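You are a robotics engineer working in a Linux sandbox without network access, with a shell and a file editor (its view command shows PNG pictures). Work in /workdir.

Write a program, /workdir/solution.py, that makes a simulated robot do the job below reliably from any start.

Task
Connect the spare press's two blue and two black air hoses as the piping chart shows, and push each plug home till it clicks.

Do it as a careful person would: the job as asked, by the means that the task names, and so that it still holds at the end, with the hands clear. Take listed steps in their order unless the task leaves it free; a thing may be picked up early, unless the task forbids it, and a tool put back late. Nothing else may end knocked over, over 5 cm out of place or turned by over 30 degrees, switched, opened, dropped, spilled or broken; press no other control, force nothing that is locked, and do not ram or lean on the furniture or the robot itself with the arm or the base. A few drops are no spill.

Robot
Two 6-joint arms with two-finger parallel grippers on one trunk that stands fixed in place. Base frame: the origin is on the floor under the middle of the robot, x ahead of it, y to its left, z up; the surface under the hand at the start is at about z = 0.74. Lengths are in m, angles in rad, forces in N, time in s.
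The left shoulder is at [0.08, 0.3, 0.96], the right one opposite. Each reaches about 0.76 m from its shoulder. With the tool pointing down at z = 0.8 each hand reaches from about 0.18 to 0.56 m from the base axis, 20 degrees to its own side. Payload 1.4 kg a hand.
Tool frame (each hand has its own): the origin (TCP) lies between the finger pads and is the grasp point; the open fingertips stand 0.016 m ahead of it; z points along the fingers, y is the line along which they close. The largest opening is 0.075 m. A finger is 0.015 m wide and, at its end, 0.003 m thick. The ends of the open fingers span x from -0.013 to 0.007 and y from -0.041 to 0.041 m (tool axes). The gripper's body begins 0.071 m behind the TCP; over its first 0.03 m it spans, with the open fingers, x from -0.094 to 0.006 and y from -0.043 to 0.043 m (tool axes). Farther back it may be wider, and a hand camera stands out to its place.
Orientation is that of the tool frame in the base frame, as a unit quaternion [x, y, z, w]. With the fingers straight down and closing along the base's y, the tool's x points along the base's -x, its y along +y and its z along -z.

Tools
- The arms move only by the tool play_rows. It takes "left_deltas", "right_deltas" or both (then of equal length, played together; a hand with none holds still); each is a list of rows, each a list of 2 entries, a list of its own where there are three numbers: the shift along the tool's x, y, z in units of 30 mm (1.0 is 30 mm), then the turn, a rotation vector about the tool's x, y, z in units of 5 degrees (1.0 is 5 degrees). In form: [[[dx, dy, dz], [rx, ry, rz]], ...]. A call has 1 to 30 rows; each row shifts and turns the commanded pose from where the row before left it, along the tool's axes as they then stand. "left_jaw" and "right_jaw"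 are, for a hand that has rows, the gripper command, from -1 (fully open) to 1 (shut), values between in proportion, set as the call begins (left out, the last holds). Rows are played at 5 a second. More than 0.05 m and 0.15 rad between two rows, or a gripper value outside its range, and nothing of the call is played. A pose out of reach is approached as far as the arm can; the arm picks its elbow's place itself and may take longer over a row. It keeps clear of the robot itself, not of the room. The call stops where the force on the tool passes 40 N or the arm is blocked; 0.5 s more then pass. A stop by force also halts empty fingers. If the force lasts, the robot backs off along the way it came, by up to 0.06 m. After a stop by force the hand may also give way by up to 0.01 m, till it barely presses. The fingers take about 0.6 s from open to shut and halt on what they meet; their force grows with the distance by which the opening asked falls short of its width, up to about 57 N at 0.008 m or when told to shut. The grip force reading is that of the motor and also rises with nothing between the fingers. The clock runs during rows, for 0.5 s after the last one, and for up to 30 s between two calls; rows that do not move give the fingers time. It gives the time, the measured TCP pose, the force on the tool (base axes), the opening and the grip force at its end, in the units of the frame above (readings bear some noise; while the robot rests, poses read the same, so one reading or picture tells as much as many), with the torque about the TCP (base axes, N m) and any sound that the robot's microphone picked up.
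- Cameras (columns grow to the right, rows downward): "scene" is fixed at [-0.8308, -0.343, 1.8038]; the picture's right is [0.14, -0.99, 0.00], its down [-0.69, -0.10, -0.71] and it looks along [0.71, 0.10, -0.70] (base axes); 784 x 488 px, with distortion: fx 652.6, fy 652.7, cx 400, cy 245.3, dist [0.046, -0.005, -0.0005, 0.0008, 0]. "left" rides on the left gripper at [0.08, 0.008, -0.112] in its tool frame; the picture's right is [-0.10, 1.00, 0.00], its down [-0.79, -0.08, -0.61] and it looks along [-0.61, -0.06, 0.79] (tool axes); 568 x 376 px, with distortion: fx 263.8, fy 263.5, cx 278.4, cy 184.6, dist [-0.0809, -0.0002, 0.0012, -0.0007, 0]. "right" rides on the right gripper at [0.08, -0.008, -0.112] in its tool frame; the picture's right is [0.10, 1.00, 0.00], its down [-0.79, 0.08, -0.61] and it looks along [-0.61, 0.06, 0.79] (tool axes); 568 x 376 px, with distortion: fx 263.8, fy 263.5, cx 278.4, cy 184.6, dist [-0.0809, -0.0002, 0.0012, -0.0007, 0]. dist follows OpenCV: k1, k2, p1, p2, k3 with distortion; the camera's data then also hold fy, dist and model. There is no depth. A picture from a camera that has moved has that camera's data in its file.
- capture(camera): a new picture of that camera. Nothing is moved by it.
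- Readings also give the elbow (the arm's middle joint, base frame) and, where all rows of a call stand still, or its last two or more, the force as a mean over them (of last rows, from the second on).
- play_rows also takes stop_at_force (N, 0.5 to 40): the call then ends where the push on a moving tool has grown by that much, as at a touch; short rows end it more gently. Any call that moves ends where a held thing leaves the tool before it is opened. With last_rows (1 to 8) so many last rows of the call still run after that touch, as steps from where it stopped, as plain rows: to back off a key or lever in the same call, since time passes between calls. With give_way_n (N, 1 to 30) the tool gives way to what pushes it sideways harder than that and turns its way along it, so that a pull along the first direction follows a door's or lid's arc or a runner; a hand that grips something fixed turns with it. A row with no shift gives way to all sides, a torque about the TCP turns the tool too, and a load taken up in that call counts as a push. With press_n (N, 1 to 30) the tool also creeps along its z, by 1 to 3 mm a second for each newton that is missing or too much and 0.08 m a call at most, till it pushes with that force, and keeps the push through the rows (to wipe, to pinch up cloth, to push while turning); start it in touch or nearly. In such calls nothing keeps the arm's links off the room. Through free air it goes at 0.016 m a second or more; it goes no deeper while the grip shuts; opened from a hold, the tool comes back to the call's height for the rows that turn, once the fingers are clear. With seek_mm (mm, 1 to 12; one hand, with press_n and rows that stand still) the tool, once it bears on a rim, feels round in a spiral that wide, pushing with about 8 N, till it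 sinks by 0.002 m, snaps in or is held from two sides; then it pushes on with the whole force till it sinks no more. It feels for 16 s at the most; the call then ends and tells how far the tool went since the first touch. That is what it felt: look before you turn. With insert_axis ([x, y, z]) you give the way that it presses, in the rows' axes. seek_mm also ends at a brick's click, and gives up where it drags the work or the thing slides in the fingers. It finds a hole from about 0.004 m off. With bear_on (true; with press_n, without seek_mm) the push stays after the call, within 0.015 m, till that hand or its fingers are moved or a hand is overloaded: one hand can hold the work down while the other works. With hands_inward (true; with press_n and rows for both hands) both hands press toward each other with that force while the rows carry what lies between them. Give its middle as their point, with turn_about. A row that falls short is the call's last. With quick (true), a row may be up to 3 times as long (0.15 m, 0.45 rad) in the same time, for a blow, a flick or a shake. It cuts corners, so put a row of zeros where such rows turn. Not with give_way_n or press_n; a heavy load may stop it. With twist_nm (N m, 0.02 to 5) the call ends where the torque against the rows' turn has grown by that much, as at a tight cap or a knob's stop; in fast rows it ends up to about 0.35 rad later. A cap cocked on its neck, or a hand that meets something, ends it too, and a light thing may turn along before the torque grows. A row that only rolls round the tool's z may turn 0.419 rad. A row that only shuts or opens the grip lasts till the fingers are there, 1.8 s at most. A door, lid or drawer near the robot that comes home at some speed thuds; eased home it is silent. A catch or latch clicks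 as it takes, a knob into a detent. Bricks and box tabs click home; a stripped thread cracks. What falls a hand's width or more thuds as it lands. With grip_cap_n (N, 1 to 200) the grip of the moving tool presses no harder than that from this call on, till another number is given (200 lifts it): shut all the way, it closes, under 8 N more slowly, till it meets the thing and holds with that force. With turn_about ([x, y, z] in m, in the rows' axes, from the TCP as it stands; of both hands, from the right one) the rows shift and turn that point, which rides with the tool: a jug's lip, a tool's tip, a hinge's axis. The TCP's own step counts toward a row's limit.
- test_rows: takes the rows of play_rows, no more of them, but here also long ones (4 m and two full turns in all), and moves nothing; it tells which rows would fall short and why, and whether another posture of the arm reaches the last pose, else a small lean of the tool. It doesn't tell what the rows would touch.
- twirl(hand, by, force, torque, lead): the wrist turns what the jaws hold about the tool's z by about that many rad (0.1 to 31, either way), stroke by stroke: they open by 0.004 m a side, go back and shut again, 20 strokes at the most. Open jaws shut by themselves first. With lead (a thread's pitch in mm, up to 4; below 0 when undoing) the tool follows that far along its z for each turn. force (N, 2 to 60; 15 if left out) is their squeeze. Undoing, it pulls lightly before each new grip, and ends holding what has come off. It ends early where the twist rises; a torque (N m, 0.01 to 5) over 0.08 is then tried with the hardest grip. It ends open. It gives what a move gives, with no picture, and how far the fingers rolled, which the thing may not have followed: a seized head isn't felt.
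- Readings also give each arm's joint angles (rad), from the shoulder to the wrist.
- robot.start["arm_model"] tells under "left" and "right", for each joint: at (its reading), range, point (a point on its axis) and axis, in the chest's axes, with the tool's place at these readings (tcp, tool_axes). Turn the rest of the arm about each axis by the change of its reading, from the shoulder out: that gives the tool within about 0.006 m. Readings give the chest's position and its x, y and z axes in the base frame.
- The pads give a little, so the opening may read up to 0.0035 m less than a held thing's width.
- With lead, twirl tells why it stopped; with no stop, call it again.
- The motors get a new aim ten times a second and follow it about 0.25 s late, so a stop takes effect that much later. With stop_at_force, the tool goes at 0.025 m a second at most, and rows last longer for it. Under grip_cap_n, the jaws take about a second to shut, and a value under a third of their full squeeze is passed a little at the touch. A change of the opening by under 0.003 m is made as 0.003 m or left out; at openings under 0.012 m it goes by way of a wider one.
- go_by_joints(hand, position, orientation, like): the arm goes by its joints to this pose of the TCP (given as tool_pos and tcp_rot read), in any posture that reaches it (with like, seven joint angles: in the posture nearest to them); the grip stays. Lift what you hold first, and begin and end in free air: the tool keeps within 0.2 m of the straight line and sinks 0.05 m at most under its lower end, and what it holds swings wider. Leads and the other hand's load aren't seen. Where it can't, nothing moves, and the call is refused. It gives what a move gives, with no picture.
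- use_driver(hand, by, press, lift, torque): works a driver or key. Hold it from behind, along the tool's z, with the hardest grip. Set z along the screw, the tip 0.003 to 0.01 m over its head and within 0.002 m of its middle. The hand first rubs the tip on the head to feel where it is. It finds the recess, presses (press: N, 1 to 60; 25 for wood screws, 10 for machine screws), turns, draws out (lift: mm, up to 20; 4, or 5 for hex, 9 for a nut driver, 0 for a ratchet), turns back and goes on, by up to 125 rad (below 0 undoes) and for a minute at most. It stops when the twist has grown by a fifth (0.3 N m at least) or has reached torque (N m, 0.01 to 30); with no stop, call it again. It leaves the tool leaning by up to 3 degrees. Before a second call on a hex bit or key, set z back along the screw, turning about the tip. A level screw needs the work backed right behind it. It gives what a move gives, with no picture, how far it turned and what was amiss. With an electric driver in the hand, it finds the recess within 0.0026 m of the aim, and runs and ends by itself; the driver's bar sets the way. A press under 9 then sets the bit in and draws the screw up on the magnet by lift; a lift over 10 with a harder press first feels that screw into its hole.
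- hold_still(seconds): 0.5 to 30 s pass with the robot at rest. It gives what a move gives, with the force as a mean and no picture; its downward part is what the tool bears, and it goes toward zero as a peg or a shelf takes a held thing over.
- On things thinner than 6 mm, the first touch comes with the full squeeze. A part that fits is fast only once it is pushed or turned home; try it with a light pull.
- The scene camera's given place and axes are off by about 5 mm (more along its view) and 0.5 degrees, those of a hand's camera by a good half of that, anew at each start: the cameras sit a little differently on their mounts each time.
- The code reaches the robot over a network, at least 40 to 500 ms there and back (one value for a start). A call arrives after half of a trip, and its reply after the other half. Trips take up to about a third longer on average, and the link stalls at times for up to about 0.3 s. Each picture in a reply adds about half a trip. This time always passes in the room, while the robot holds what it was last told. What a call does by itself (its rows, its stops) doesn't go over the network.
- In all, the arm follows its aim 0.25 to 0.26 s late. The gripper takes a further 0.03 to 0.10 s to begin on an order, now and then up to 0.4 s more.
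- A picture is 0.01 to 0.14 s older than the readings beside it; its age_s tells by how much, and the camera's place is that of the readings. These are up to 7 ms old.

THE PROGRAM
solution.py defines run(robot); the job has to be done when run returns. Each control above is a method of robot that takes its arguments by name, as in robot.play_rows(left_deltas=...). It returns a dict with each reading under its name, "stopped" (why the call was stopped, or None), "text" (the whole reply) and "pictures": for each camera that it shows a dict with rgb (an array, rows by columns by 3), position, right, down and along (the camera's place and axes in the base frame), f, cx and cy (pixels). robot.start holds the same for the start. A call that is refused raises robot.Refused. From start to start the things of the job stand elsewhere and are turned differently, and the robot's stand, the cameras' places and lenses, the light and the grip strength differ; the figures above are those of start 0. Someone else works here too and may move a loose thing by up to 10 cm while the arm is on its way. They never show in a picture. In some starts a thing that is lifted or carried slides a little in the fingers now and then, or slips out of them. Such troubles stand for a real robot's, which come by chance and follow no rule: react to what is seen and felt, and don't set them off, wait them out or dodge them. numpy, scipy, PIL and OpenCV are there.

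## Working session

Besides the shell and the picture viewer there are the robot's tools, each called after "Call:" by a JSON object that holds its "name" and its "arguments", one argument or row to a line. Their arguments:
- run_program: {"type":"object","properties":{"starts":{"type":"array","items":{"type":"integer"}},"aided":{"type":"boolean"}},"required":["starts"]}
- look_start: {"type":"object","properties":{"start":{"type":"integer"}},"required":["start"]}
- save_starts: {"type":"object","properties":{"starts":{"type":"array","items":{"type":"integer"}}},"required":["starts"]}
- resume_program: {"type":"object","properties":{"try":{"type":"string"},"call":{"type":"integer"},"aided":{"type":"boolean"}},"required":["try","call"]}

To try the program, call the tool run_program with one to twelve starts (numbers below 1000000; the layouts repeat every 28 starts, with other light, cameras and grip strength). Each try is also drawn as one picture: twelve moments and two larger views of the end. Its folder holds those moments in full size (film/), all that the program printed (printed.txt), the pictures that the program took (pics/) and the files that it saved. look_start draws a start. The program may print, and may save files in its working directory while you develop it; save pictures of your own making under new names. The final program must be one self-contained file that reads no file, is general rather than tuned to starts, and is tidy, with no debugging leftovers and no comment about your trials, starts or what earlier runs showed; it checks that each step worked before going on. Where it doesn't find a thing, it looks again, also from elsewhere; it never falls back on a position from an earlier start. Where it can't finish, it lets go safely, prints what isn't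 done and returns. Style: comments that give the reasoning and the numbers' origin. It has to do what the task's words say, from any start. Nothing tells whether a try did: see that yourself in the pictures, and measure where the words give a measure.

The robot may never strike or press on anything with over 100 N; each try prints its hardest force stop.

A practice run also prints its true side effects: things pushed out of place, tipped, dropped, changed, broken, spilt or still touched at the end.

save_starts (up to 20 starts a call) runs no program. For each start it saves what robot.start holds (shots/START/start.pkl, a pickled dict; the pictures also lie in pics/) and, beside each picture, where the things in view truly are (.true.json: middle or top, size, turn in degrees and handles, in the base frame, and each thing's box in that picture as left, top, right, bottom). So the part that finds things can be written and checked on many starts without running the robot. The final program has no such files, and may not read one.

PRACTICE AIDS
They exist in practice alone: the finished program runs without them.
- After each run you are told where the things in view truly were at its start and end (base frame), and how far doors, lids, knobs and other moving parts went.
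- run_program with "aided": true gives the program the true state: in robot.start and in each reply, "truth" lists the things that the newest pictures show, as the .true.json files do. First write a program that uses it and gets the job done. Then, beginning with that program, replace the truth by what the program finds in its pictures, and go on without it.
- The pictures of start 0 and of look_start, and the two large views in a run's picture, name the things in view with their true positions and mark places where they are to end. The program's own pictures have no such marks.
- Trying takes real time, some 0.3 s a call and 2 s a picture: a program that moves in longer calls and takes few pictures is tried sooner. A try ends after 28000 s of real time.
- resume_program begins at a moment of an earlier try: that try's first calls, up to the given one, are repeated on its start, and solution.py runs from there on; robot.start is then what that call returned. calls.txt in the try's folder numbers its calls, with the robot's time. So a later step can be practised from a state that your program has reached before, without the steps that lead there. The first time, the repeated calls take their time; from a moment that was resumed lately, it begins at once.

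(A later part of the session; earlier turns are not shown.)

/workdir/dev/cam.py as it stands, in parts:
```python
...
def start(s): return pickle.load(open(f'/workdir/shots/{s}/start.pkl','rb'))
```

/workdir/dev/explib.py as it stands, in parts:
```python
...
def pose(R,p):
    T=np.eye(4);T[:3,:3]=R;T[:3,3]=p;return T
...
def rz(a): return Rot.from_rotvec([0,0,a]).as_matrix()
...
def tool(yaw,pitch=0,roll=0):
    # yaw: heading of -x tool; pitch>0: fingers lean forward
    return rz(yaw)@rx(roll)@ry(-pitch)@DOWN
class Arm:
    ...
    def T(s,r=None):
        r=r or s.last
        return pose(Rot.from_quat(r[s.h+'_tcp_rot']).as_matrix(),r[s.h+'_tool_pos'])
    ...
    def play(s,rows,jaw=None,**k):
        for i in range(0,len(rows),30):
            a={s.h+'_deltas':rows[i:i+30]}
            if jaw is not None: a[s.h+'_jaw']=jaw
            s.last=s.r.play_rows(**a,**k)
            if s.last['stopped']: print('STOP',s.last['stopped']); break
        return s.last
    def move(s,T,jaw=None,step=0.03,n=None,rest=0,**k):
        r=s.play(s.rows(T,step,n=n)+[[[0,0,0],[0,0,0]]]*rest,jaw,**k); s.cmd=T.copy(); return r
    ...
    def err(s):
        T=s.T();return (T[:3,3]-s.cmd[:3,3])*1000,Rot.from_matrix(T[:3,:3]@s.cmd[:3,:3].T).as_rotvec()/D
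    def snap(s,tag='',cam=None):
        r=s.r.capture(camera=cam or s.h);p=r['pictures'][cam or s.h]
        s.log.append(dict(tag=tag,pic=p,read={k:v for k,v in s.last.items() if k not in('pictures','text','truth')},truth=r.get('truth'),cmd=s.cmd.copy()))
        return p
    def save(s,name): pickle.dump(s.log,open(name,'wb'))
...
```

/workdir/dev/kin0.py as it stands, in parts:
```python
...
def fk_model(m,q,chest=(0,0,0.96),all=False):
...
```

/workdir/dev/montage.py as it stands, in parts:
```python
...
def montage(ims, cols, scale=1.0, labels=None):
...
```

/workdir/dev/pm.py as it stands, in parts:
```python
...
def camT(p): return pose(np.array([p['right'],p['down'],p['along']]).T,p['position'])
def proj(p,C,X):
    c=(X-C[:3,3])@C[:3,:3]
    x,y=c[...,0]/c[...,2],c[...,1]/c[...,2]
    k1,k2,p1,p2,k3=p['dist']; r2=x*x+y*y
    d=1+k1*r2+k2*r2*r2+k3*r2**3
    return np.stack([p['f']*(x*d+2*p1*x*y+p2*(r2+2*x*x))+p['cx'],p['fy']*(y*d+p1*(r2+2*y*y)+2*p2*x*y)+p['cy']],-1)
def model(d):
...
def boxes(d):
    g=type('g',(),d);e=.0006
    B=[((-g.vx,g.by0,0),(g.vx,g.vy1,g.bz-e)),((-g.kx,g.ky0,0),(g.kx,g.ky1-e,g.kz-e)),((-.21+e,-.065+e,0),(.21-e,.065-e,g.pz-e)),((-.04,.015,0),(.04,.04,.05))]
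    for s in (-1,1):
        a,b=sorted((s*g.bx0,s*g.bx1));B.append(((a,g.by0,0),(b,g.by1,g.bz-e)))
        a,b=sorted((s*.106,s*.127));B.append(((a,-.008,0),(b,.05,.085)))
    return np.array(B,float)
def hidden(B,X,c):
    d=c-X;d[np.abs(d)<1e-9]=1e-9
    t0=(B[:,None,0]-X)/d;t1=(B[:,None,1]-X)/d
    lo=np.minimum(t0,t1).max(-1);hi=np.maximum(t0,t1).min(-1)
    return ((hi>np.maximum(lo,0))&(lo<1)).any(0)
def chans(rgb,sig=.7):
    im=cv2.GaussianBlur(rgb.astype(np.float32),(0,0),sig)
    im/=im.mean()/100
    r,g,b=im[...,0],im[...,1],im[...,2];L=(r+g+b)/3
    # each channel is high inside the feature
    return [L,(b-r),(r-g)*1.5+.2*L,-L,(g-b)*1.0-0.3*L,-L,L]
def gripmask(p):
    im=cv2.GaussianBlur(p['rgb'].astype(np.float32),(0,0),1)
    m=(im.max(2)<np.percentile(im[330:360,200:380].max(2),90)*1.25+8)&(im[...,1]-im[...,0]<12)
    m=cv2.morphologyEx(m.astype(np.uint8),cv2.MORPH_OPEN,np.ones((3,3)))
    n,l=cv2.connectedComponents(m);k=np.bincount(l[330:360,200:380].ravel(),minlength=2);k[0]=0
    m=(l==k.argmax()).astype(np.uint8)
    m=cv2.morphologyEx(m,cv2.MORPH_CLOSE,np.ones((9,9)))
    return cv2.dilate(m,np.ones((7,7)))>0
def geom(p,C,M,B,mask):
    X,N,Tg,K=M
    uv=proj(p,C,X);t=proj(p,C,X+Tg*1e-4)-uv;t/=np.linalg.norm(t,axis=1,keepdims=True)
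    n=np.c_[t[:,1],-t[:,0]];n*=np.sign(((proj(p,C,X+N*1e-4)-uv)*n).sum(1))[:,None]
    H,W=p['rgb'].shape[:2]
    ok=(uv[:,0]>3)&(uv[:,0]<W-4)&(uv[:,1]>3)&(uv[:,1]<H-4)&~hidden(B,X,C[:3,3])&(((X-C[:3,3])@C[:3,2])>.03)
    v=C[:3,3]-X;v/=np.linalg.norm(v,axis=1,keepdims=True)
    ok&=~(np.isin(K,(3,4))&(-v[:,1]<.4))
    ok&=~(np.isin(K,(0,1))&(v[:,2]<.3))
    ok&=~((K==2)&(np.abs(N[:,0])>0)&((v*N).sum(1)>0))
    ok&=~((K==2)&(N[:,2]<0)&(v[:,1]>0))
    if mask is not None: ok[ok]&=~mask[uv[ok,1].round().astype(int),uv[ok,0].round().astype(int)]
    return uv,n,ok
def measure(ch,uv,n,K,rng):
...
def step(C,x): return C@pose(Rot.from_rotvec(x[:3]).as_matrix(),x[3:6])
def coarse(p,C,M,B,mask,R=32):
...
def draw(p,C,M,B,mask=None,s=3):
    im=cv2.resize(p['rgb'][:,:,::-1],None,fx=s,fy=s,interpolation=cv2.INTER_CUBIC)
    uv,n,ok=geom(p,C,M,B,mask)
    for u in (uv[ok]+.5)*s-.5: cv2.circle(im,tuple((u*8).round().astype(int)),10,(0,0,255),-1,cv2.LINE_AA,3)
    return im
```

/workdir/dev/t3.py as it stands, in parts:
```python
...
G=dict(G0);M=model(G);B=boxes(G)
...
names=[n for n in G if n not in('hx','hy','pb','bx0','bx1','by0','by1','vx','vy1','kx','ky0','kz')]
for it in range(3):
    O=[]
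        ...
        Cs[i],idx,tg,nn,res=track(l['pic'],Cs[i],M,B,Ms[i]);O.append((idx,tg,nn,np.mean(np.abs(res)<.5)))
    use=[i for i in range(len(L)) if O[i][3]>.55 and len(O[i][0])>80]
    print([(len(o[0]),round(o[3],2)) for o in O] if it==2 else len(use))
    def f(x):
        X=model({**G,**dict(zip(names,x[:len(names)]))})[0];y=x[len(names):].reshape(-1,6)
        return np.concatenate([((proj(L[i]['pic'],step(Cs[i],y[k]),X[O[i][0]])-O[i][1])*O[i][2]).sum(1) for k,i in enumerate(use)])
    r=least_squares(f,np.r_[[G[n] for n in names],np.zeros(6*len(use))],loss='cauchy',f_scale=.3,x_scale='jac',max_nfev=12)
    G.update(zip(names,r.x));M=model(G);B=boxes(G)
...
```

View /workdir/dev/m.png

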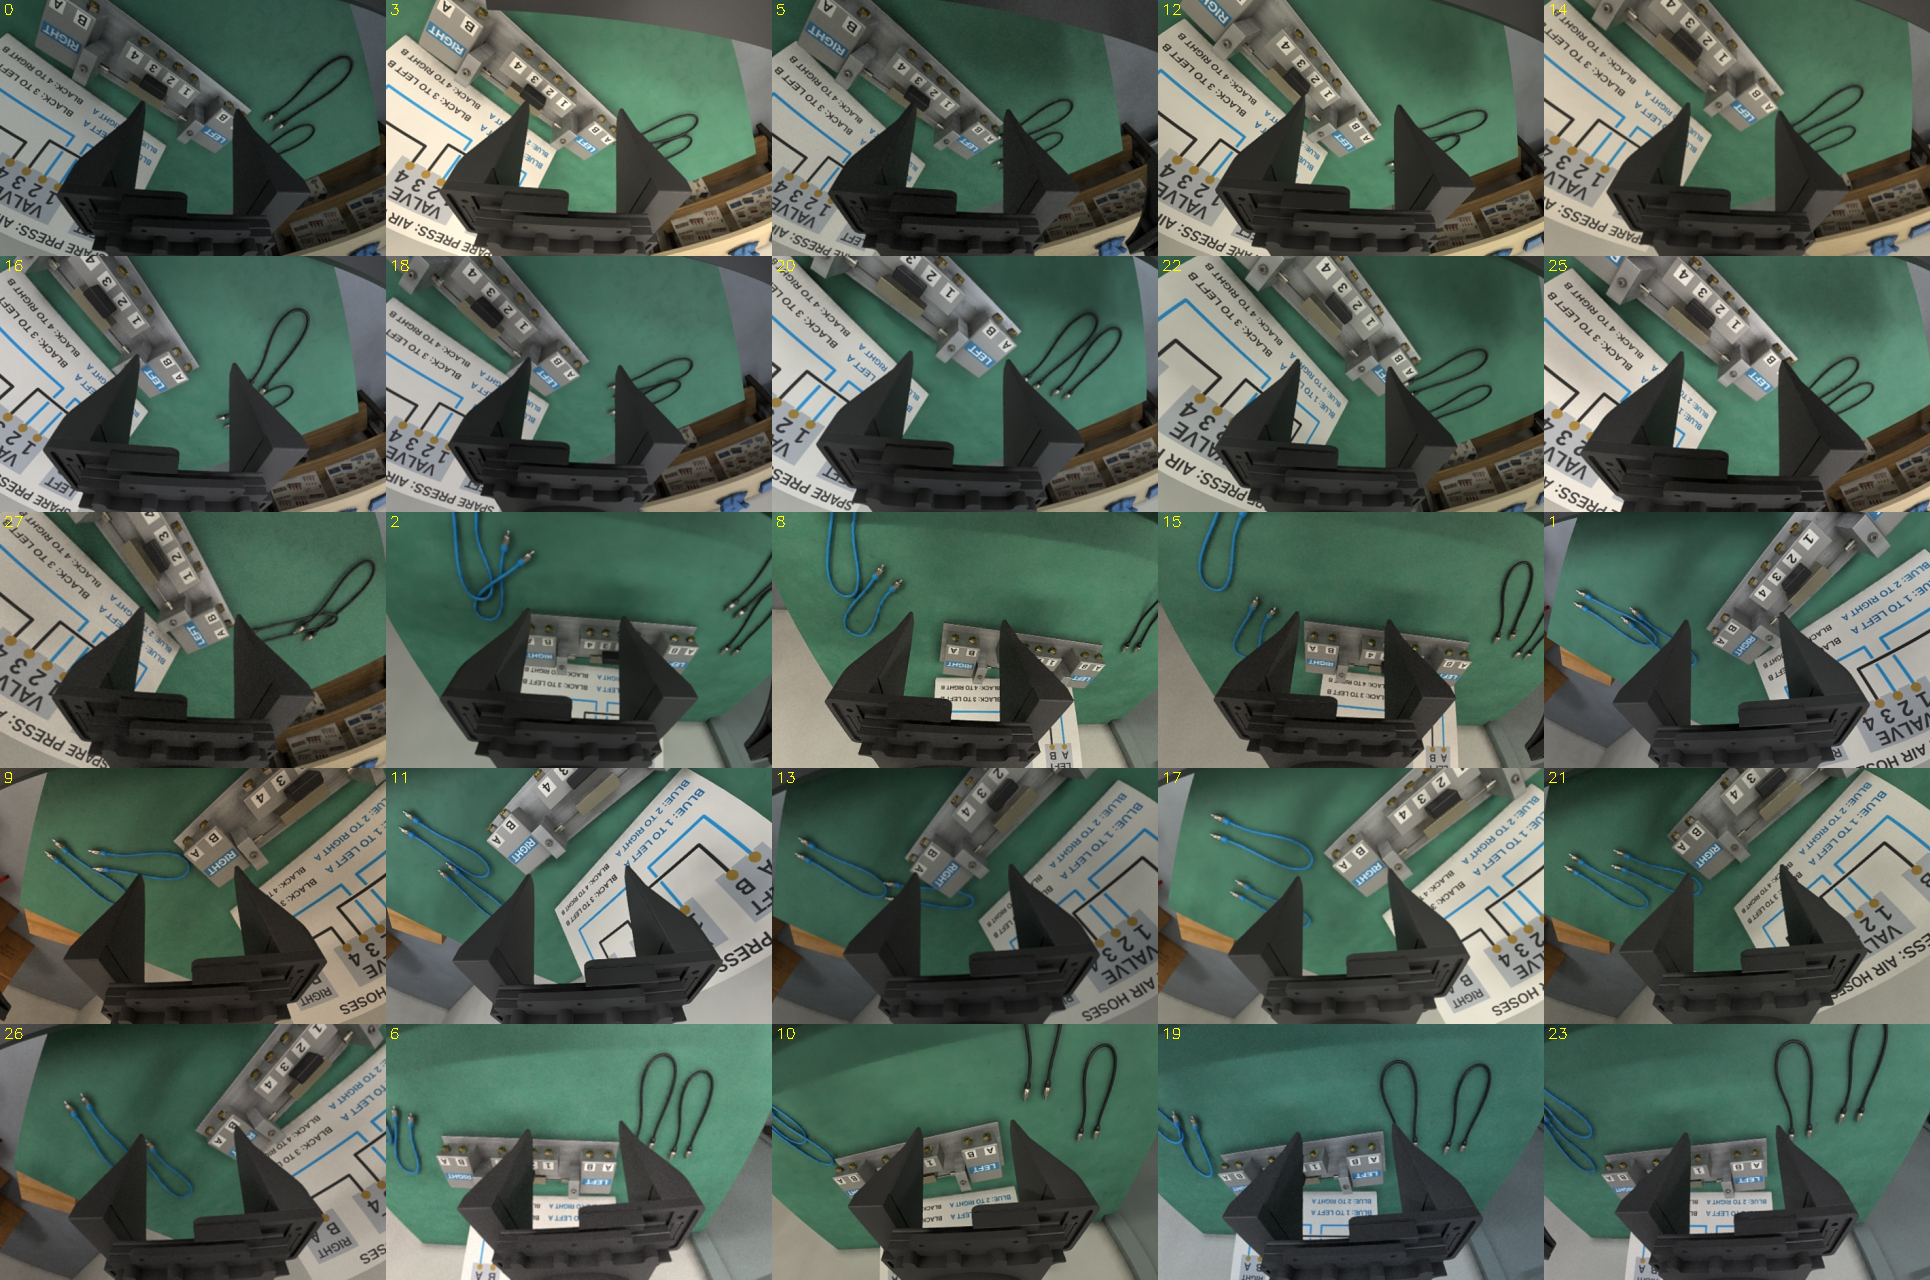

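```bash
cd /workdir; rm dev/runs dev/dev; export OMP_NUM_THREADS=1; time python3 dev/t3.py
```

```text
13
0.3852882483407517 {'pz': 0.0162, 'bz': 0.0673, 'la': 0.1852, 'lb': 0.144, 'l1': 0.0525, 'l2': 0.0176, 'lw': 0.0112, 'ly0': -0.041, 'ly1': -0.022, 'nx0': 0.1305, 'nx1': 0.1981, 'ny0': 0.0031, 'ny1': 0.0232, 'py': -0.0582, 'pzz': 0.0467, 'ky1': -0.0032, 'br': 0.0025, 'rr': 0.0075}
17
0.36910716154475015 {'pz': 0.0162, 'bz': 0.0673, 'la': 0.1852, 'lb': 0.144, 'l1': 0.0525, 'l2': 0.0176, 'lw': 0.0112, 'ly0': -0.041, 'ly1': -0.022, 'nx0': 0.1305, 'nx1': 0.1981, 'ny0': 0.0031, 'ny1': 0.0232, 'py': -0.0582, 'pzz': 0.0467, 'ky1': -0.0032, 'br': 0.0025, 'rr': 0.0075}
[(256, np.float64(0.54)), (266, np.float64(0.61)), (281, np.float64(0.56)), (150, np.float64(0.53)), (136, np.float64(0.58)), (205, np.float64(0.61)), (266, np.float64(0.58)), (237, np.float64(0.59)), (238, np.float64(0.59)), (230, np.float64(0.52)), (169, np.float64(0.63)), (193, np.float64(0.63)), (181, np.float64(0.67)), (140, np.float64(0.71)), (149, np.float64(0.66)), (201, np.float64(0.52)), (157, np.float64(0.58)), (179, np.float64(0.43)), (77, np.float64(0.45)), (112, np.float64(0.4)), (113, np.float64(0.43)), (42, np.float64(0.9)), (101, np.float64(0.75)), (104, np.float64(0.67)), (71, np.float64(0.69)), (112, np.float64(0.52)), (100, np.float64(0.53)), (70, np.float64(0.66)), (31, np.float64(1.0)), (57, np.float64(0.6)), (239, np.float64(0.53))]
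0.3526751901630144 {'pz': 0.0162, 'bz': 0.0673, 'la': 0.1852, 'lb': 0.144, 'l1': 0.0525, 'l2': 0.0176, 'lw': 0.0112, 'ly0': -0.041, 'ly1': -0.022, 'nx0': 0.1305, 'nx1': 0.1981, 'ny0': 0.0031, 'ny1': 0.0232, 'py': -0.0582, 'pzz': 0.0467, 'ky1': -0.0032, 'br': 0.0025, 'rr': 0.0075}
1 [ 9.4155 -7.6397 13.8078] [ 4.7404 -0.0203 -1.7598]
2 [ 8.2276 -6.3916 13.4223] [ 4.6458 -0.6789 -2.3571]
4 [11.5151 14.0304 12.4247] [ 7.8984  1.6691 -0.9228]
5 [ 0.3527 -9.1161  4.6598] [ 3.4483 -1.5128 -2.9712]
6 [15.3422 -2.4548 22.3168] [ 0.9199 -1.0722 -2.2216]
7 [26.1146 -3.785  22.4523] [ 9.1537  0.5359 -0.9931]
8 [26.1323 -3.6867 23.5135] [ 9.228   0.9509 -0.3827]
10 [28.3817 -4.0975 25.9555] [ 8.7174  1.8447 -0.0707]
11 [29.5902 -5.0227 29.4046] [ 9.3673  1.3713 -0.1413]
12 [29.3178 -5.0154 30.0196] [ 9.4169  0.9849 -0.6925]
13 [28.2429 -5.4093 28.2288] [ 8.7824  0.6591 -1.2362]
14 [45.8068  0.2397 51.5636] [14.9271  1.2593 -0.3717]
16 [ 4.6401 -5.459   7.1467] [ 3.3431 -2.0618 -3.3622]
22 [16.2887 -8.9941 18.4611] [ 6.6721 -0.2906 -3.0504]
23 [ 21.3748 -22.9992  16.8926] [ 6.541   3.0026 -2.0373]
real	0m10.064s
user	0m9.695s
sys	0m0.262s
```

```bash
cd /workdir; cat >> dev/pm.py <<'E'
def gn(f,x,scale,iters=5,eps=1e-5,nprior=0):
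    x=np.array(x,float)
    for _ in range(iters):
        r=f(x);J=np.array([(f(x+e*eps)-r)/eps for e in np.eye(len(x))]).T
        w=1/(1+(r/scale)**2)
        if nprior:w[-nprior:]=1
        x=x-np.linalg.solve(J.T@(J*w[:,None])+1e-6*np.eye(len(x)),J.T@(w*r))
    return x,f(x)
def track(p,C,M,B,mask,rngs=(6,5,4,3,2,1.5,1.5)):
    ch=chans(p['rgb'])
    for rng in rngs:
        uv,n,ok=geom(p,C,M,B,mask);off,st=measure(ch,uv[ok],n[ok],M[3][ok],rng)
        g=st>4;idx=np.flatnonzero(ok)[g];tg=uv[idx]+n[idx]*off[g,None];nn=n[idx]
        x,r=gn(lambda x:np.r_[((proj(p,step(C,x),M[0][idx])-tg)*nn).sum(1),x*[10,10,10,50,50,50]],np.zeros(6),rng/3,3,nprior=6)
        C=step(C,x)
    return C,idx,tg,nn,r[:-6]
E
python3 - <<'E'
s=open('dev/t3.py').read()
s=s.replace("r=least_squares(f,np.r_[[G[n] for n in names],np.zeros(6*len(use))],loss='cauchy',f_scale=.3,x_scale='jac',max_nfev=12)","r=type('r',(),{});r.x,r.fun=gn(f,np.r_[[G[n] for n in names],np.zeros(6*len(use))],.5,3)").replace(">.55 and",">.45 and").replace("range(3)","range(5)").replace("it==2","it==4").replace("round(o[3],2)","round(float(o[3]),2)")
open('dev/t3.py','w').write(s)
E
export OMP_NUM_THREADS=1; time python3 dev/t3.py
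```

```text
17
0.24562863606671453 {'pz': 0.0095, 'bz': 0.0637, 'la': 0.1817, 'lb': 0.1412, 'l1': 0.0514, 'l2': 0.0171, 'lw': 0.0112, 'ly0': -0.0428, 'ly1': -0.0228, 'nx0': 0.1285, 'nx1': 0.1944, 'ny0': 0.0007, 'ny1': 0.0211, 'py': -0.0592, 'pzz': 0.0434, 'ky1': -0.0089, 'br': 0.0024, 'rr': 0.0073}
22
0.24629956841488265 {'pz': 0.0079, 'bz': 0.0633, 'la': 0.18, 'lb': 0.14, 'l1': 0.051, 'l2': 0.017, 'lw': 0.0111, 'ly0': -0.0441, 'ly1': -0.0236, 'nx0': 0.1273, 'nx1': 0.1928, 'ny0': -0.0004, 'ny1': 0.0202, 'py': -0.0599, 'pzz': 0.0431, 'ky1': -0.0104, 'br': 0.0024, 'rr': 0.0077}
22
0.275727112392653 {'pz': 0.0077, 'bz': 0.0633, 'la': 0.1798, 'lb': 0.1399, 'l1': 0.0509, 'l2': 0.017, 'lw': 0.0111, 'ly0': -0.0442, 'ly1': -0.0238, 'nx0': 0.1272, 'nx1': 0.1927, 'ny0': -0.0005, 'ny1': 0.0201, 'py': -0.0601, 'pzz': 0.0429, 'ky1': -0.0103, 'br': 0.0024, 'rr': 0.0078}
25
0.2995458019925368 {'pz': 0.0076, 'bz': 0.0631, 'la': 0.1797, 'lb': 0.1398, 'l1': 0.0509, 'l2': 0.017, 'lw': 0.0111, 'ly0': -0.0442, 'ly1': -0.0237, 'nx0': 0.1273, 'nx1': 0.1927, 'ny0': -0.0005, 'ny1': 0.02, 'py': -0.0603, 'pzz': 0.0427, 'ky1': -0.0101, 'br': 0.0023, 'rr': 0.0078}
[(260, 0.47), (267, 0.58), (279, 0.79), (173, 0.55), (151, 0.55), (219, 0.84), (272, 0.79), (258, 0.81), (262, 0.44), (231, 0.42), (191, 0.55), (241, 0.74), (235, 0.82), (179, 0.54), (184, 0.57), (226, 0.87), (186, 0.91), (223, 0.94), (74, 0.47), (103, 0.5), (89, 0.69), (75, 0.49), (143, 0.86), (138, 0.79), (49, 0.43), (136, 0.85), (117, 0.54), (92, 0.88), (14, 0.71), (66, 0.85), (244, 0.58)]
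0.28248515266210766 {'pz': 0.0076, 'bz': 0.0632, 'la': 0.1797, 'lb': 0.1398, 'l1': 0.0509, 'l2': 0.017, 'lw': 0.0111, 'ly0': -0.0442, 'ly1': -0.0238, 'nx0': 0.1272, 'nx1': 0.1926, 'ny0': -0.0006, 'ny1': 0.0201, 'py': -0.0604, 'pzz': 0.0429, 'ky1': -0.0098, 'br': 0.0024, 'rr': 0.0078}
0 [32.266  4.554 12.911] [ 9.1671  1.5308 -0.4833]
1 [32.8641  3.9358 14.8784] [ 9.5768  1.1233 -0.6621]
2 [ 5.7988 -4.2071  1.1549] [ 4.1179 -0.8678 -2.5828]
3 [ 2.7562 11.8419  0.6692] [ 3.5087  1.8064 -2.0823]
4 [-1.7222  9.4778 -5.8731] [ 4.4783  1.0584 -2.2165]
5 [  1.5132 -10.2138  -5.8026] [ 3.3544 -1.2933 -3.0721]
6 [12.2132 -0.6127 10.2544] [ 0.2872 -1.3219 -2.4321]
7 [ 6.5937 -3.4353  1.515 ] [ 4.5799 -0.8188 -2.0703]
10 [24.1093  4.7902 23.1697] [ 9.1835  1.1627 -0.1592]
11 [ 8.4007 -1.697   3.1594] [ 4.7243  0.2504 -1.1777]
12 [ 7.9775 -3.296   2.133 ] [ 4.499  -0.1775 -1.7788]
13 [26.5902  0.1028 20.0947] [ 8.8197  0.3686 -1.385 ]
14 [26.0498 -1.4214 18.1305] [ 8.5963 -0.0051 -1.7882]
15 [ 6.447  -7.2114 -1.4422] [ 3.4221 -1.3515 -3.2407]
16 [ 6.4372 -7.6264 -2.3199] [ 3.1559 -1.5429 -3.5904]
17 [ 7.3393 -8.5718 -2.9219] [ 3.0661 -1.7684 -3.8561]
19 [14.9349 13.2377 51.3715] [14.3601 -4.2701 -5.0478]
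20 [62.4129  8.5912 85.0618] [24.5117  0.3299 -3.7553]
22 [ 7.2367 -4.2761 -1.1244] [ 3.872  -1.1125 -3.2046]
23 [ 7.4037 -3.8118 -0.4407] [ 4.1626 -0.6953 -2.5539]
25 [ 9.4596 -2.1028  1.0205] [ 3.4033 -0.5562 -1.8644]
26 [-8.2005  6.0352 11.1946] [ 3.6989 -4.4891 -1.5555]
27 [ 9.7744 -4.3202  1.3142] [ 4.6227 -0.2438 -1.1969]
30 [41.8265  5.5216 23.33  ] [ 9.3937 -0.3463 -1.8231]
real	0m16.041s
user	0m15.765s
sys	0m0.228s
```

```bash
cd /workdir; cat > dev/t4.py <<'E'
from pm import *; from montage import montage; from kin0 import fk_model; from cam import start
L=[l for l in pickle.load(open('runs/004_start7/log.pkl','rb')) if l['tag']!='scene']
P=pose(rz(-77*D),[0.49,0.014,0.74])
G,Cs,_=pickle.load(open('dev/ba.pkl','rb'));G.update(bx0=.1232,bx1=.195,by0=-.047,by1=.048,vx=.0705,vy1=-.007,ky0=-.022)
M=model(G);B=boxes(G)
Ms=[gripmask(l['pic']) for l in L]
for i,l in enumerate(L):
    E=camT(l['pic']);E=pose(E[:3,:3]@Rot.from_rotvec(np.array([4,-.5,-2.2])*D).as_matrix(),E[:3,3]+[.007,-.004,0])
    Cs[i]=coarse(l['pic'],np.linalg.inv(P)@E,M,B,Ms[i],R=10)
names=[n for n in G if n not in('hx','hy','pb','bx0','bx1','by0','by1','vx','vy1','kx','ky0','kz')]
for it in range(4):
    O=[]
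    for i,l in enumerate(L):
        Cs[i],idx,tg,nn,res=track(l['pic'],Cs[i],M,B,Ms[i]);O.append((idx,tg,nn,np.mean(np.abs(res)<.5)))
    use=[i for i in range(len(L)) if O[i][3]>.72 and len(O[i][0])>80]
    print([(len(o[0]),round(float(o[3]),2)) for o in O] if it==3 else len(use))
    def f(x):
        X=model({**G,**dict(zip(names,x[:len(names)]))})[0];y=x[len(names):].reshape(-1,6)
        return np.concatenate([((proj(L[i]['pic'],step(Cs[i],y[k]),X[O[i][0]])-O[i][1])*O[i][2]).sum(1) for k,i in enumerate(use)])
    x,r=gn(f,np.r_[[G[n] for n in names],np.zeros(6*len(use))],.5,3)
    G.update(zip(names,x));M=model(G);B=boxes(G)
    for k,i in enumerate(use):Cs[i]=step(Cs[i],x[len(names):].reshape(-1,6)[k])
print(np.median(np.abs(r)),{n:round(float(G[n]),4) for n in names})
K=np.concatenate([M[3][O[i][0]] for i in use])
for k in range(7): print(k,(K==k).sum(),np.median(r[K==k]).round(2),np.median(np.abs(r[K==k])).round(2))
pickle.dump((G,Cs,use),open('dev/ba2.pkl','wb'))
m=start(7)['arm_model']['right']
def f(x):
    o=[]
    for i in use:
        rd=L[i]['read'];q=np.array(rd['right_joint angles']);T=pose(Rot.from_quat(rd['right_tcp_rot']).as_matrix(),rd['right_tool_pos'])
        X=np.linalg.inv(T)@camT(L[i]['pic'])
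        dq=np.insert(x[:6],2,0)
        E=step(fk_model(m,q+dq)@X,x[6:12]);C=P@pose(rz(x[12]),x[13:16])@Cs[i]
        o.append(np.r_[(C[:3,3]-E[:3,3])*1000,Rot.from_matrix(C[:3,:3]@E[:3,:3].T).as_rotvec()/D*3])
    return np.r_[np.ravel(o),x[6:9]/D/.3,x[9:12]/.003,x[12]/D/.3,x[13:16]/.0003]
r=least_squares(f,np.zeros(16));print(r.x[:6]/D,r.x[6:9]/D,r.x[9:12]*1000,r.x[12]/D,r.x[13:]*1000)
np.set_printoptions(precision=2)
for i,e in zip(use,r.fun[:-10].reshape(-1,6)): print(i,e[:3],e[3:]/3)
cv2.imwrite('dev/m.png',montage([draw(L[i]['pic'],Cs[i],M,B,Ms[i])[100:900,200:1500] for i in (7,15,20,26)],2,.6))
E
export OMP_NUM_THREADS=1; time python3 dev/t4.py
```

```text
18
18
15
[(229, 0.47), (246, 0.61), (253, 0.79), (236, 0.82), (123, 0.49), (190, 0.86), (114, 0.42), (239, 0.77), (233, 0.49), (219, 0.38), (163, 0.56), (185, 0.5), (206, 0.8), (166, 0.57), (180, 0.41), (217, 0.88), (173, 0.94), (206, 0.93), (82, 0.62), (119, 0.46), (88, 0.67), (107, 0.85), (126, 0.88), (129, 0.84), (92, 0.91), (136, 0.88), (109, 0.94), (82, 0.98), (8, 0.38), (67, 0.87), (210, 0.55)]
0.1446521251277681 {'pz': 0.0083, 'bz': 0.0638, 'la': 0.1797, 'lb': 0.1397, 'l1': 0.0509, 'l2': 0.017, 'lw': 0.0111, 'ly0': -0.044, 'ly1': -0.0238, 'nx0': -0.4625, 'nx1': 0.1925, 'ny0': -0.0007, 'ny1': 0.0202, 'py': -0.0607, 'pzz': 0.0437, 'ky1': -0.009, 'br': 0.0024, 'rr': 0.0079}
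0 1248 -0.01 0.11
1 109 -0.04 0.22
2 590 0.07 0.36
3 18 -0.03 0.14
4 10 -0.01 0.22
5 33 0.08 0.3
6 493 -0.04 0.1
[-0.478   2.0158 -2.6426  4.8003  1.7043 -1.0731] [ 0.1161 -0.35   -0.3337] [1.726  0.5375 5.8617] -0.6378714153398689 [ 0.141  -0.5046  0.2134]
2 [1.19 1.39 1.81] [-0.08 -0.    0.09]
3 [ 0.94 -0.2   1.45] [-0.1  -0.06  0.06]
5 [-0.93 -2.34 -1.13] [ 0.14 -0.52  0.19]
7 [1.79 1.04 1.6 ] [-0.28 -0.01 -0.27]
12 [ 0.22  0.93 -0.92] [-0.01  0.19  0.17]
15 [ 0.06 -1.51 -0.68] [-0.07 -0.02 -0.01]
16 [-0.32 -1.75  0.28] [ 0.09 -0.01  0.18]
17 [ 0.76 -2.34  0.29] [-0.09  0.    0.16]
21 [-0.51 -0.23 -0.01] [-0.13  0.59  0.02]
22 [-1.4   1.33 -2.13] [-0.14  0.15 -0.09]
23 [-0.82  1.8  -0.62] [ 0.08  0.54 -0.02]
24 [-1.08  2.47 -3.37] [ 0.16 -0.11  0.03]
25 [2.01 2.82 0.29] [ 0.22 -0.48 -0.23]
26 [0.61 1.29 1.38] [ 0.12 -0.36 -0.01]
27 [ 2.59 -1.9  -0.61] [-0.35 -0.38 -0.31]
real	0m9.465s
user	0m9.148s
sys	0m0.293s
```

View /workdir/dev/m.png

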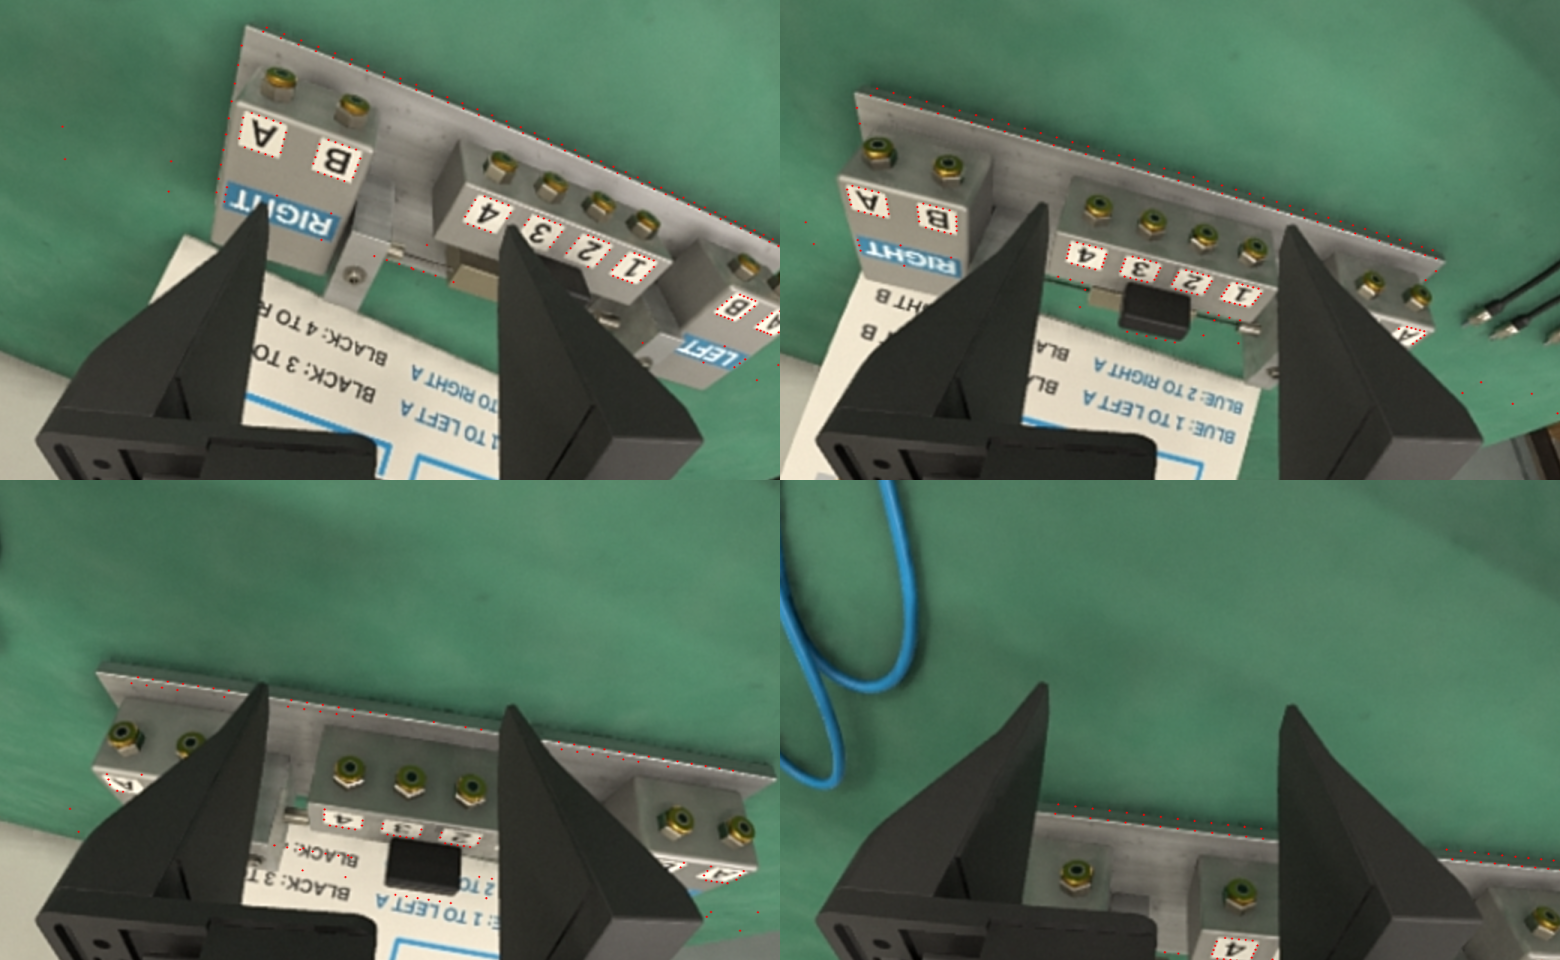

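```bash
cd /workdir; cat > dev/t5.py <<'E'
from pm import *
L=[l for l in pickle.load(open('runs/004_start7/log.pkl','rb')) if l['tag']!='scene']
G,Cs,_=pickle.load(open('dev/ba2.pkl','rb'));M=model(G);B=boxes(G);print(B)
C=Cs[20];print(C[:3,3]);k=M[3]==3
print(hidden(B,M[0][k],C[:3,3]).mean(),M[0][k][:3]);uv,n,ok=geom(L[20]['pic'],C,M,B,None);print(ok[k].mean())
E
python3 dev/t5.py
```

```text
[[[-0.0705 -0.047   0.    ]
  [ 0.0705 -0.007   0.0632]]

 [[-0.0217 -0.022   0.    ]
  [ 0.0217 -0.0096  0.0934]]

 [[-0.2094 -0.0644  0.    ]
  [ 0.2094  0.0644  0.0077]]

 [[-0.04    0.015   0.    ]
  [ 0.04    0.04    0.05  ]]

 [[-0.195  -0.047   0.    ]
  [-0.1232  0.048   0.0632]]

 [[-0.127  -0.008   0.    ]
  [-0.106   0.05    0.085 ]]

 [[ 0.1232 -0.047   0.    ]
  [ 0.195   0.048   0.0632]]

 [[ 0.106  -0.008   0.    ]
  [ 0.127   0.05    0.085 ]]]
[ 0.0348 -0.2238  0.2586]
0.0 [[-0.1773 -0.0607  0.0437]
 [-0.178  -0.0607  0.0454]
 [-0.1797 -0.0607  0.046 ]]
1.0
```

```bash
cd /workdir; python3 - <<'E'
s=open('dev/pm.py').read()
s=s.replace("if mask is not None: ok[ok]&=~mask[uv[ok,1].round().astype(int),uv[ok,0].round().astype(int)]","if mask is not None: ok=ok&~mask[uv[:,1].round().astype(int).clip(0,H-1),uv[:,0].round().astype(int).clip(0,W-1)]")
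open('dev/pm.py','w').write(s)
E
export OMP_NUM_THREADS=1; time python3 dev/t4.py
```

```text
18
18
15
[(229, 0.47), (246, 0.61), (253, 0.79), (236, 0.82), (123, 0.49), (190, 0.86), (114, 0.42), (239, 0.77), (233, 0.49), (219, 0.38), (163, 0.56), (185, 0.5), (206, 0.8), (166, 0.57), (180, 0.41), (217, 0.88), (173, 0.94), (206, 0.93), (82, 0.62), (119, 0.46), (88, 0.67), (107, 0.85), (126, 0.88), (129, 0.84), (92, 0.91), (136, 0.88), (109, 0.94), (82, 0.98), (8, 0.38), (67, 0.87), (210, 0.55)]
0.1446521251277681 {'pz': 0.0083, 'bz': 0.0638, 'la': 0.1797, 'lb': 0.1397, 'l1': 0.0509, 'l2': 0.017, 'lw': 0.0111, 'ly0': -0.044, 'ly1': -0.0238, 'nx0': -0.4625, 'nx1': 0.1925, 'ny0': -0.0007, 'ny1': 0.0202, 'py': -0.0607, 'pzz': 0.0437, 'ky1': -0.009, 'br': 0.0024, 'rr': 0.0079}
0 1248 -0.01 0.11
1 109 -0.04 0.22
2 590 0.07 0.36
3 18 -0.03 0.14
4 10 -0.01 0.22
5 33 0.08 0.3
6 493 -0.04 0.1
[-0.478   2.0158 -2.6426  4.8003  1.7043 -1.0731] [ 0.1161 -0.35   -0.3337] [1.726  0.5375 5.8617] -0.6378714153398689 [ 0.141  -0.5046  0.2134]
2 [1.19 1.39 1.81] [-0.08 -0.    0.09]
3 [ 0.94 -0.2   1.45] [-0.1  -0.06  0.06]
5 [-0.93 -2.34 -1.13] [ 0.14 -0.52  0.19]
7 [1.79 1.04 1.6 ] [-0.28 -0.01 -0.27]
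12 [ 0.22  0.93 -0.92] [-0.01  0.19  0.17]
15 [ 0.06 -1.51 -0.68] [-0.07 -0.02 -0.01]
16 [-0.32 -1.75  0.28] [ 0.09 -0.01  0.18]
17 [ 0.76 -2.34  0.29] [-0.09  0.    0.16]
21 [-0.51 -0.23 -0.01] [-0.13  0.59  0.02]
22 [-1.4   1.33 -2.13] [-0.14  0.15 -0.09]
23 [-0.82  1.8  -0.62] [ 0.08  0.54 -0.02]
24 [-1.08  2.47 -3.37] [ 0.16 -0.11  0.03]
25 [2.01 2.82 0.29] [ 0.22 -0.48 -0.23]
26 [0.61 1.29 1.38] [ 0.12 -0.36 -0.01]
27 [ 2.59 -1.9  -0.61] [-0.35 -0.38 -0.31]
real	0m9.394s
user	0m9.206s
sys	0m0.199s
```

```bash
cd /workdir; cat > dev/t5.py <<'E'
from pm import *
L=[l for l in pickle.load(open('runs/004_start7/log.pkl','rb')) if l['tag']!='scene']
G,Cs,_=pickle.load(open('dev/ba2.pkl','rb'));M=model(G);B=boxes(G)
for i in (7,15,26):
  C=Cs[i];print(C[:3,3]);k=M[3]==3;m=gripmask(L[i]['pic'])
  print(m.mean(),geom(L[i]['pic'],C,M,B,None)[2][k].mean(),geom(L[i]['pic'],C,M,B,m)[2][k].mean())
  im=L[i]['pic']['rgb'];print(np.percentile(im[330:360,200:380].max(2),90))
E
python3 dev/t5.py
```

```text
[ 0.1486 -0.1611  0.2854]
0.23605596344021576 0.0 0.0
69.0
[ 0.058  -0.2548  0.253 ]
0.27296224153431226 1.0 0.0
77.0
[ 0.1155 -0.2599  0.2088]
0.2582128408750375 1.0 0.0
67.0
```

```bash
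cd /workdir; cat >> dev/t5.py <<'E'
uv,n,ok=geom(L[26]['pic'],C,M,B,None);print(uv[k][::8],m[uv[k,1].round().astype(int).clip(0,375),uv[k,0].round().astype(int).clip(0,567)][::8])
cv2.imwrite('dev/m.png',np.hstack([im[:,:,::-1],np.dstack([m*255]*3).astype(np.uint8)]))
E
python3 dev/t5.py | tail -9
```

```text
67.0
[[521.1453 276.5999]
 [492.4367 274.8729]
 [418.5638 269.1254]
 [387.2933 266.286 ]
 [186.8295 244.0198]
 [228.7581 249.2187]
 [320.813  259.635 ]
 [354.6071 263.1134]] [ True  True  True  True  True  True  True  True]
```

View /workdir/dev/m.png

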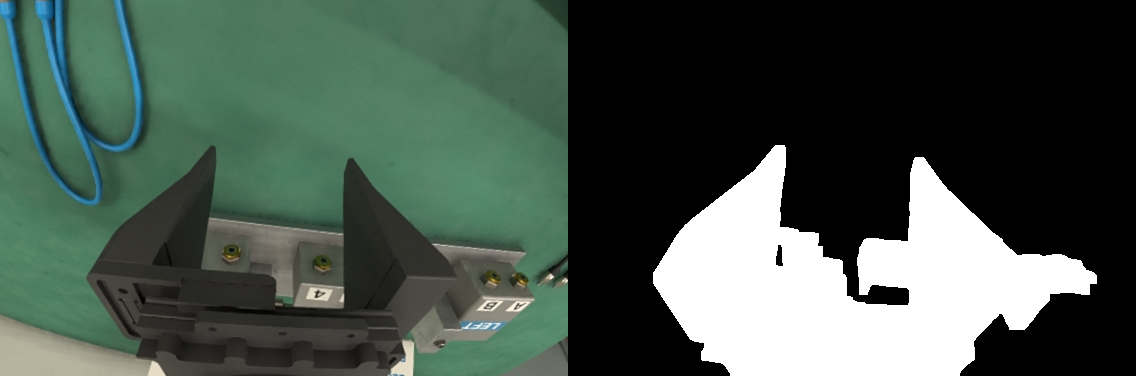

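```bash
cd /workdir; cat >> dev/explib.py <<'E'
Z=[[0,0,0],[0,0,0]]
def extra(r): return [l for l in r['text'].split('\n') if not l.startswith(('left_','right_','chest','time')) and 'allow a turn' not in l]
def rep(a,tag=''):
    e=a.err();h=a.h;r=a.last
    print(tag,'p',a.T()[:3,3],'e',e[0].round(1),e[1].round(1),'F',r[h+'_force'],'w',r[h+'_width'],r[h+'_finger_force'],extra(r))
def plugs(tr,name): return [(t['centre'],t['yaw'],t['tilt']) for t in tr if t['name']==name]
E
cat > dev/e2.py <<'E'
def run(robot):
    a=Arm(robot,'left'); b=Arm(robot,'right')
    for h,y in ((b,-0.5),(a,0.56)):
        h.move(pose(tool(0),[0.3,y,0.86]),rest=1)
        for j in (-1,-0.6,-0.2,0.2,0.6,1,-1):
            h.play([Z]*4,jaw=j); h.snap('jaw %g'%j); rep(h,'jaw')
    c=np.array([0.407,0.297,0.747]); yaw=-7*D; pit=20*D
    R=tool(yaw,pit)
    for dz in (0.12,0.07,0.04):
        a.move(pose(R,c+[-0.003,0,dz]),jaw=0.0,rest=2); rep(a,'above'); a.snap('above')
    for dz in (0.025,0.018,0.014,0.01,0.006,0.002):
        a.move(pose(R,c+[-0.003,0,dz]),rest=1); rep(a,'down %g'%dz); 
    a.snap('down'); a.snap('s','scene')
    a.move(pose(R,c+[-0.003,0,0.011]),rest=1); rep(a,'up')
    a.play([Z]*5,jaw=1); rep(a,'shut'); a.snap('shut')
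    for d in ([0,0,0.05],[0,0,0.12],[0,0,0.2],[-0.02,-0.15,0.2],[-0.04,-0.2,0.12],[-0.04,-0.2,0.05]):
        a.move(pose(R,c+d),rest=2); rep(a,'lift'); a.snap('lift'); a.snap('s','scene'); print(plugs(a.log[-1]['truth'],'black hose plug'))
    T0=a.cmd.copy()
    for ax in range(3):
        for d in (1,2,3,4,6,4,2,0,-2,0):
            T=T0.copy();T[ax,3]+=d/1000; a.move(T); print(ax,d,((a.T()-T0)[:3,3]*1000).round(1),a.last['left_force'])
    a.save('logl.pkl'); b.save('logr.pkl')
E
cat dev/explib.py dev/e2.py > solution.py
```

```text
(no output)
```

Call:
{"name": "run_program", "arguments": {
  "starts": [7],
  "aided": true
}}

```text
start 7: the program ran to its end; ended at 80 s after 95 calls; force stops 0; side effects: air hose black2 b is still touched; picture: runs/005_start7/film.png
truly, at the start (base frame, m): blue air hose middle [0.337, -0.285, 0.744]; blue hose plug middle [0.229, -0.32, 0.747], turned -87.0 degrees; blue hose plug middle [0.224, -0.279, 0.747], turned -93.0 degrees; blue air hose middle [0.415, -0.319, 0.748]; blue hose plug middle [0.31, -0.363, 0.747], turned -80.0 degrees; blue hose plug middle [0.304, -0.327, 0.747], turned -81.0 degrees; black air hose middle [0.268, 0.375, 0.746]; black hose plug middle [0.369, 0.427, 0.747], turned 104.0 degrees; black hose plug middle [0.38, 0.388, 0.747], turned 96.0 degrees; black air hose middle [0.295, 0.311, 0.744]; black hose plug middle [0.405, 0.338, 0.747], turned 90.0 degrees; black hose plug middle [0.407, 0.297, 0.747], turned 83.0 degrees; spare press middle [0.49, 0.014, 0.787], turned -77.0 degrees
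truly, at the end (base frame, m): blue air hose middle [0.337, -0.285, 0.744]; blue hose plug middle [0.229, -0.32, 0.747], turned -87.0 degrees; blue hose plug middle [0.224, -0.279, 0.747], turned -93.0 degrees; blue air hose middle [0.415, -0.319, 0.748]; blue hose plug middle [0.31, -0.363, 0.747], turned -80.0 degrees; blue hose plug middle [0.304, -0.327, 0.747], turned -81.0 degrees; black air hose middle [0.268, 0.375, 0.744]; black hose plug middle [0.369, 0.426, 0.747], turned 104.0 degrees; black hose plug middle [0.38, 0.386, 0.747], turned 96.0 degrees; black air hose middle [0.236, 0.127, 0.758]; black hose plug middle [0.304, 0.242, 0.747], turned 135.0 degrees; black hose plug middle [0.362, 0.101, 0.785], turned 86.0 degrees; spare press middle [0.49, 0.014, 0.787], turned -77.0 degrees; piping chart middle [0.737, 0.026, 0.873], turned -88.0 degrees
369, 0.427, 0.747], 104.0, 91), ([0.38, 0.388, 0.747], 96.0, 96), ([0.405, 0.34, 0.747], 93.0, 90), ([0.397, 0.294, 0.778], 86.0, 92)]
lift p [0.4023 0.2962 0.8566] e [ -4.7  -0.8 -10.4] [-0.1  1.2 -0.6] F [0.3, -1.3, -3.6] w 0.0122 51.0 []
[([0.369, 0.426, 0.747], 104.0, 91), ([0.38, 0.386, 0.747], 96.0, 95), ([0.405, 0.343, 0.747], 100.0, 89), ([0.397, 0.295, 0.846], 86.0, 92)]
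lift p [0.4064 0.2963 0.9371] e [-0.6 -0.7 -9.9] [ 0.   1.1 -0.6] F [-0.2, -0.6, -2.4] w 0.0122 51.6 []
[([0.369, 0.426, 0.747], 104.0, 91), ([0.38, 0.386, 0.747], 96.0, 95), ([0.392, 0.348, 0.75], -165.0, 64), ([0.401, 0.295, 0.926], 86.0, 92)]
lift p [0.3857 0.1484 0.9453] e [-1.3  1.4 -1.7] [-0.4  0.1 -0.9] F [-5.0, 4.0, -3.4] w 0.0122 50.7 []
[([0.369, 0.426, 0.747], 104.0, 91), ([0.38, 0.386, 0.747], 96.0, 95), ([0.315, 0.271, 0.75], -126.0, 64), ([0.381, 0.149, 0.934], 85.0, 93)]
lift p [0.3679 0.097  0.8726] e [0.9 0.  5.6] [-0.5 -0.1 -0.7] F [0.9, 1.3, 2.5] w 0.0122 51.3 []
[([0.369, 0.426, 0.747], 104.0, 91), ([0.38, 0.386, 0.747], 96.0, 95), ([0.303, 0.248, 0.747], 157.0, 89), ([0.365, 0.099, 0.861], 85.0, 94)]
lift p [0.3679 0.096  0.8023] e [ 0.9 -1.   5.3] [-0.5 -0.1 -0.7] F [0.0, -0.2, 2.3] w 0.0122 50.9 []
[([0.369, 0.426, 0.747], 104.0, 91), ([0.38, 0.386, 0.747], 96.0, 95), ([0.304, 0.242, 0.747], 135.0, 90), ([0.366, 0.099, 0.791], 85.0, 94)]
0 1 [ 1.  -1.   5.2] [-1.0, 1.4, 2.6]
0 2 [ 1.  -0.6  4.6] [-1.7, 2.6, 1.7]
0 3 [0.7 0.1 3.6] [-2.9, 1.7, 2.5]
0 4 [0.8 0.4 3.3] [-4.2, 2.7, 2.1]
0 6 [0.5 1.3 1.2] [-5.1, 3.3, 0.1]
0 4 [0.4 1.1 1.3] [-1.6, 2.6, 0.4]
0 2 [-0.2  0.5  1.3] [-0.2, 1.8, 1.6]
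0 0 [-0.5  0.   1.4] [1.8, -0.5, 0.8]
0 -2 [-0.9  0.2  1.1] [3.4, -1.1, 1.0]
0 0 [-0.9  0.3  1. ] [1.1, -0.7, 0.9]
1 1 [-0.9  0.4  1. ] [1.9, -0.8, 0.4]
1 2 [-0.5  1.   1. ] [2.0, -1.7, 0.0]
1 3 [-0.2  1.4  1. ] [2.1, -1.3, -0.2]
1 4 [-0.3  1.5  0.8] [3.3, -1.9, 0.6]
1 6 [-2.3  4.  -1.2] [2.7, -2.3, -0.9]
1 4 [-2.4  3.8 -1.3] [0.4, -0.4, -0.8]
1 2 [-2.8  2.6 -1.5] [0.1, 0.5, -1.3]
1 0 [-3.   2.1 -1.5] [-1.6, 1.7, -0.5]
1 -2 [-3.3  1.6 -1.3] [-2.2, 3.5, -0.2]
1 0 [-3.2  1.7 -1.3] [-2.3, 2.5, 0.5]
2 1 [-3.1  1.6 -1.2] [-1.5, 2.7, 0.1]
2 2 [-3.   1.6 -1.1] [-1.1, 1.8, -1.3]
2 3 [-2.8  1.8 -1. ] [-0.8, 1.5, -1.6]
2 4 [-2.8  1.7 -1. ] [-0.8, 2.1, -1.3]
2 6 [-4.   2.1 -1. ] [-1.1, 1.7, -2.1]
2 4 [-4.3  2.3 -1. ] [0.8, 1.2, -2.0]
2 2 [-4.2  2.3 -1. ] [0.8, 0.5, -1.4]
2 0 [-4.   2.1 -1.1] [-0.6, 1.7, -0.5]
2 -2 [-2.4  1.6 -1.1] [-1.6, 0.9, 1.4]
2 0 [-2.3  1.4 -1. ] [-0.5, 0.4, -0.4]
```

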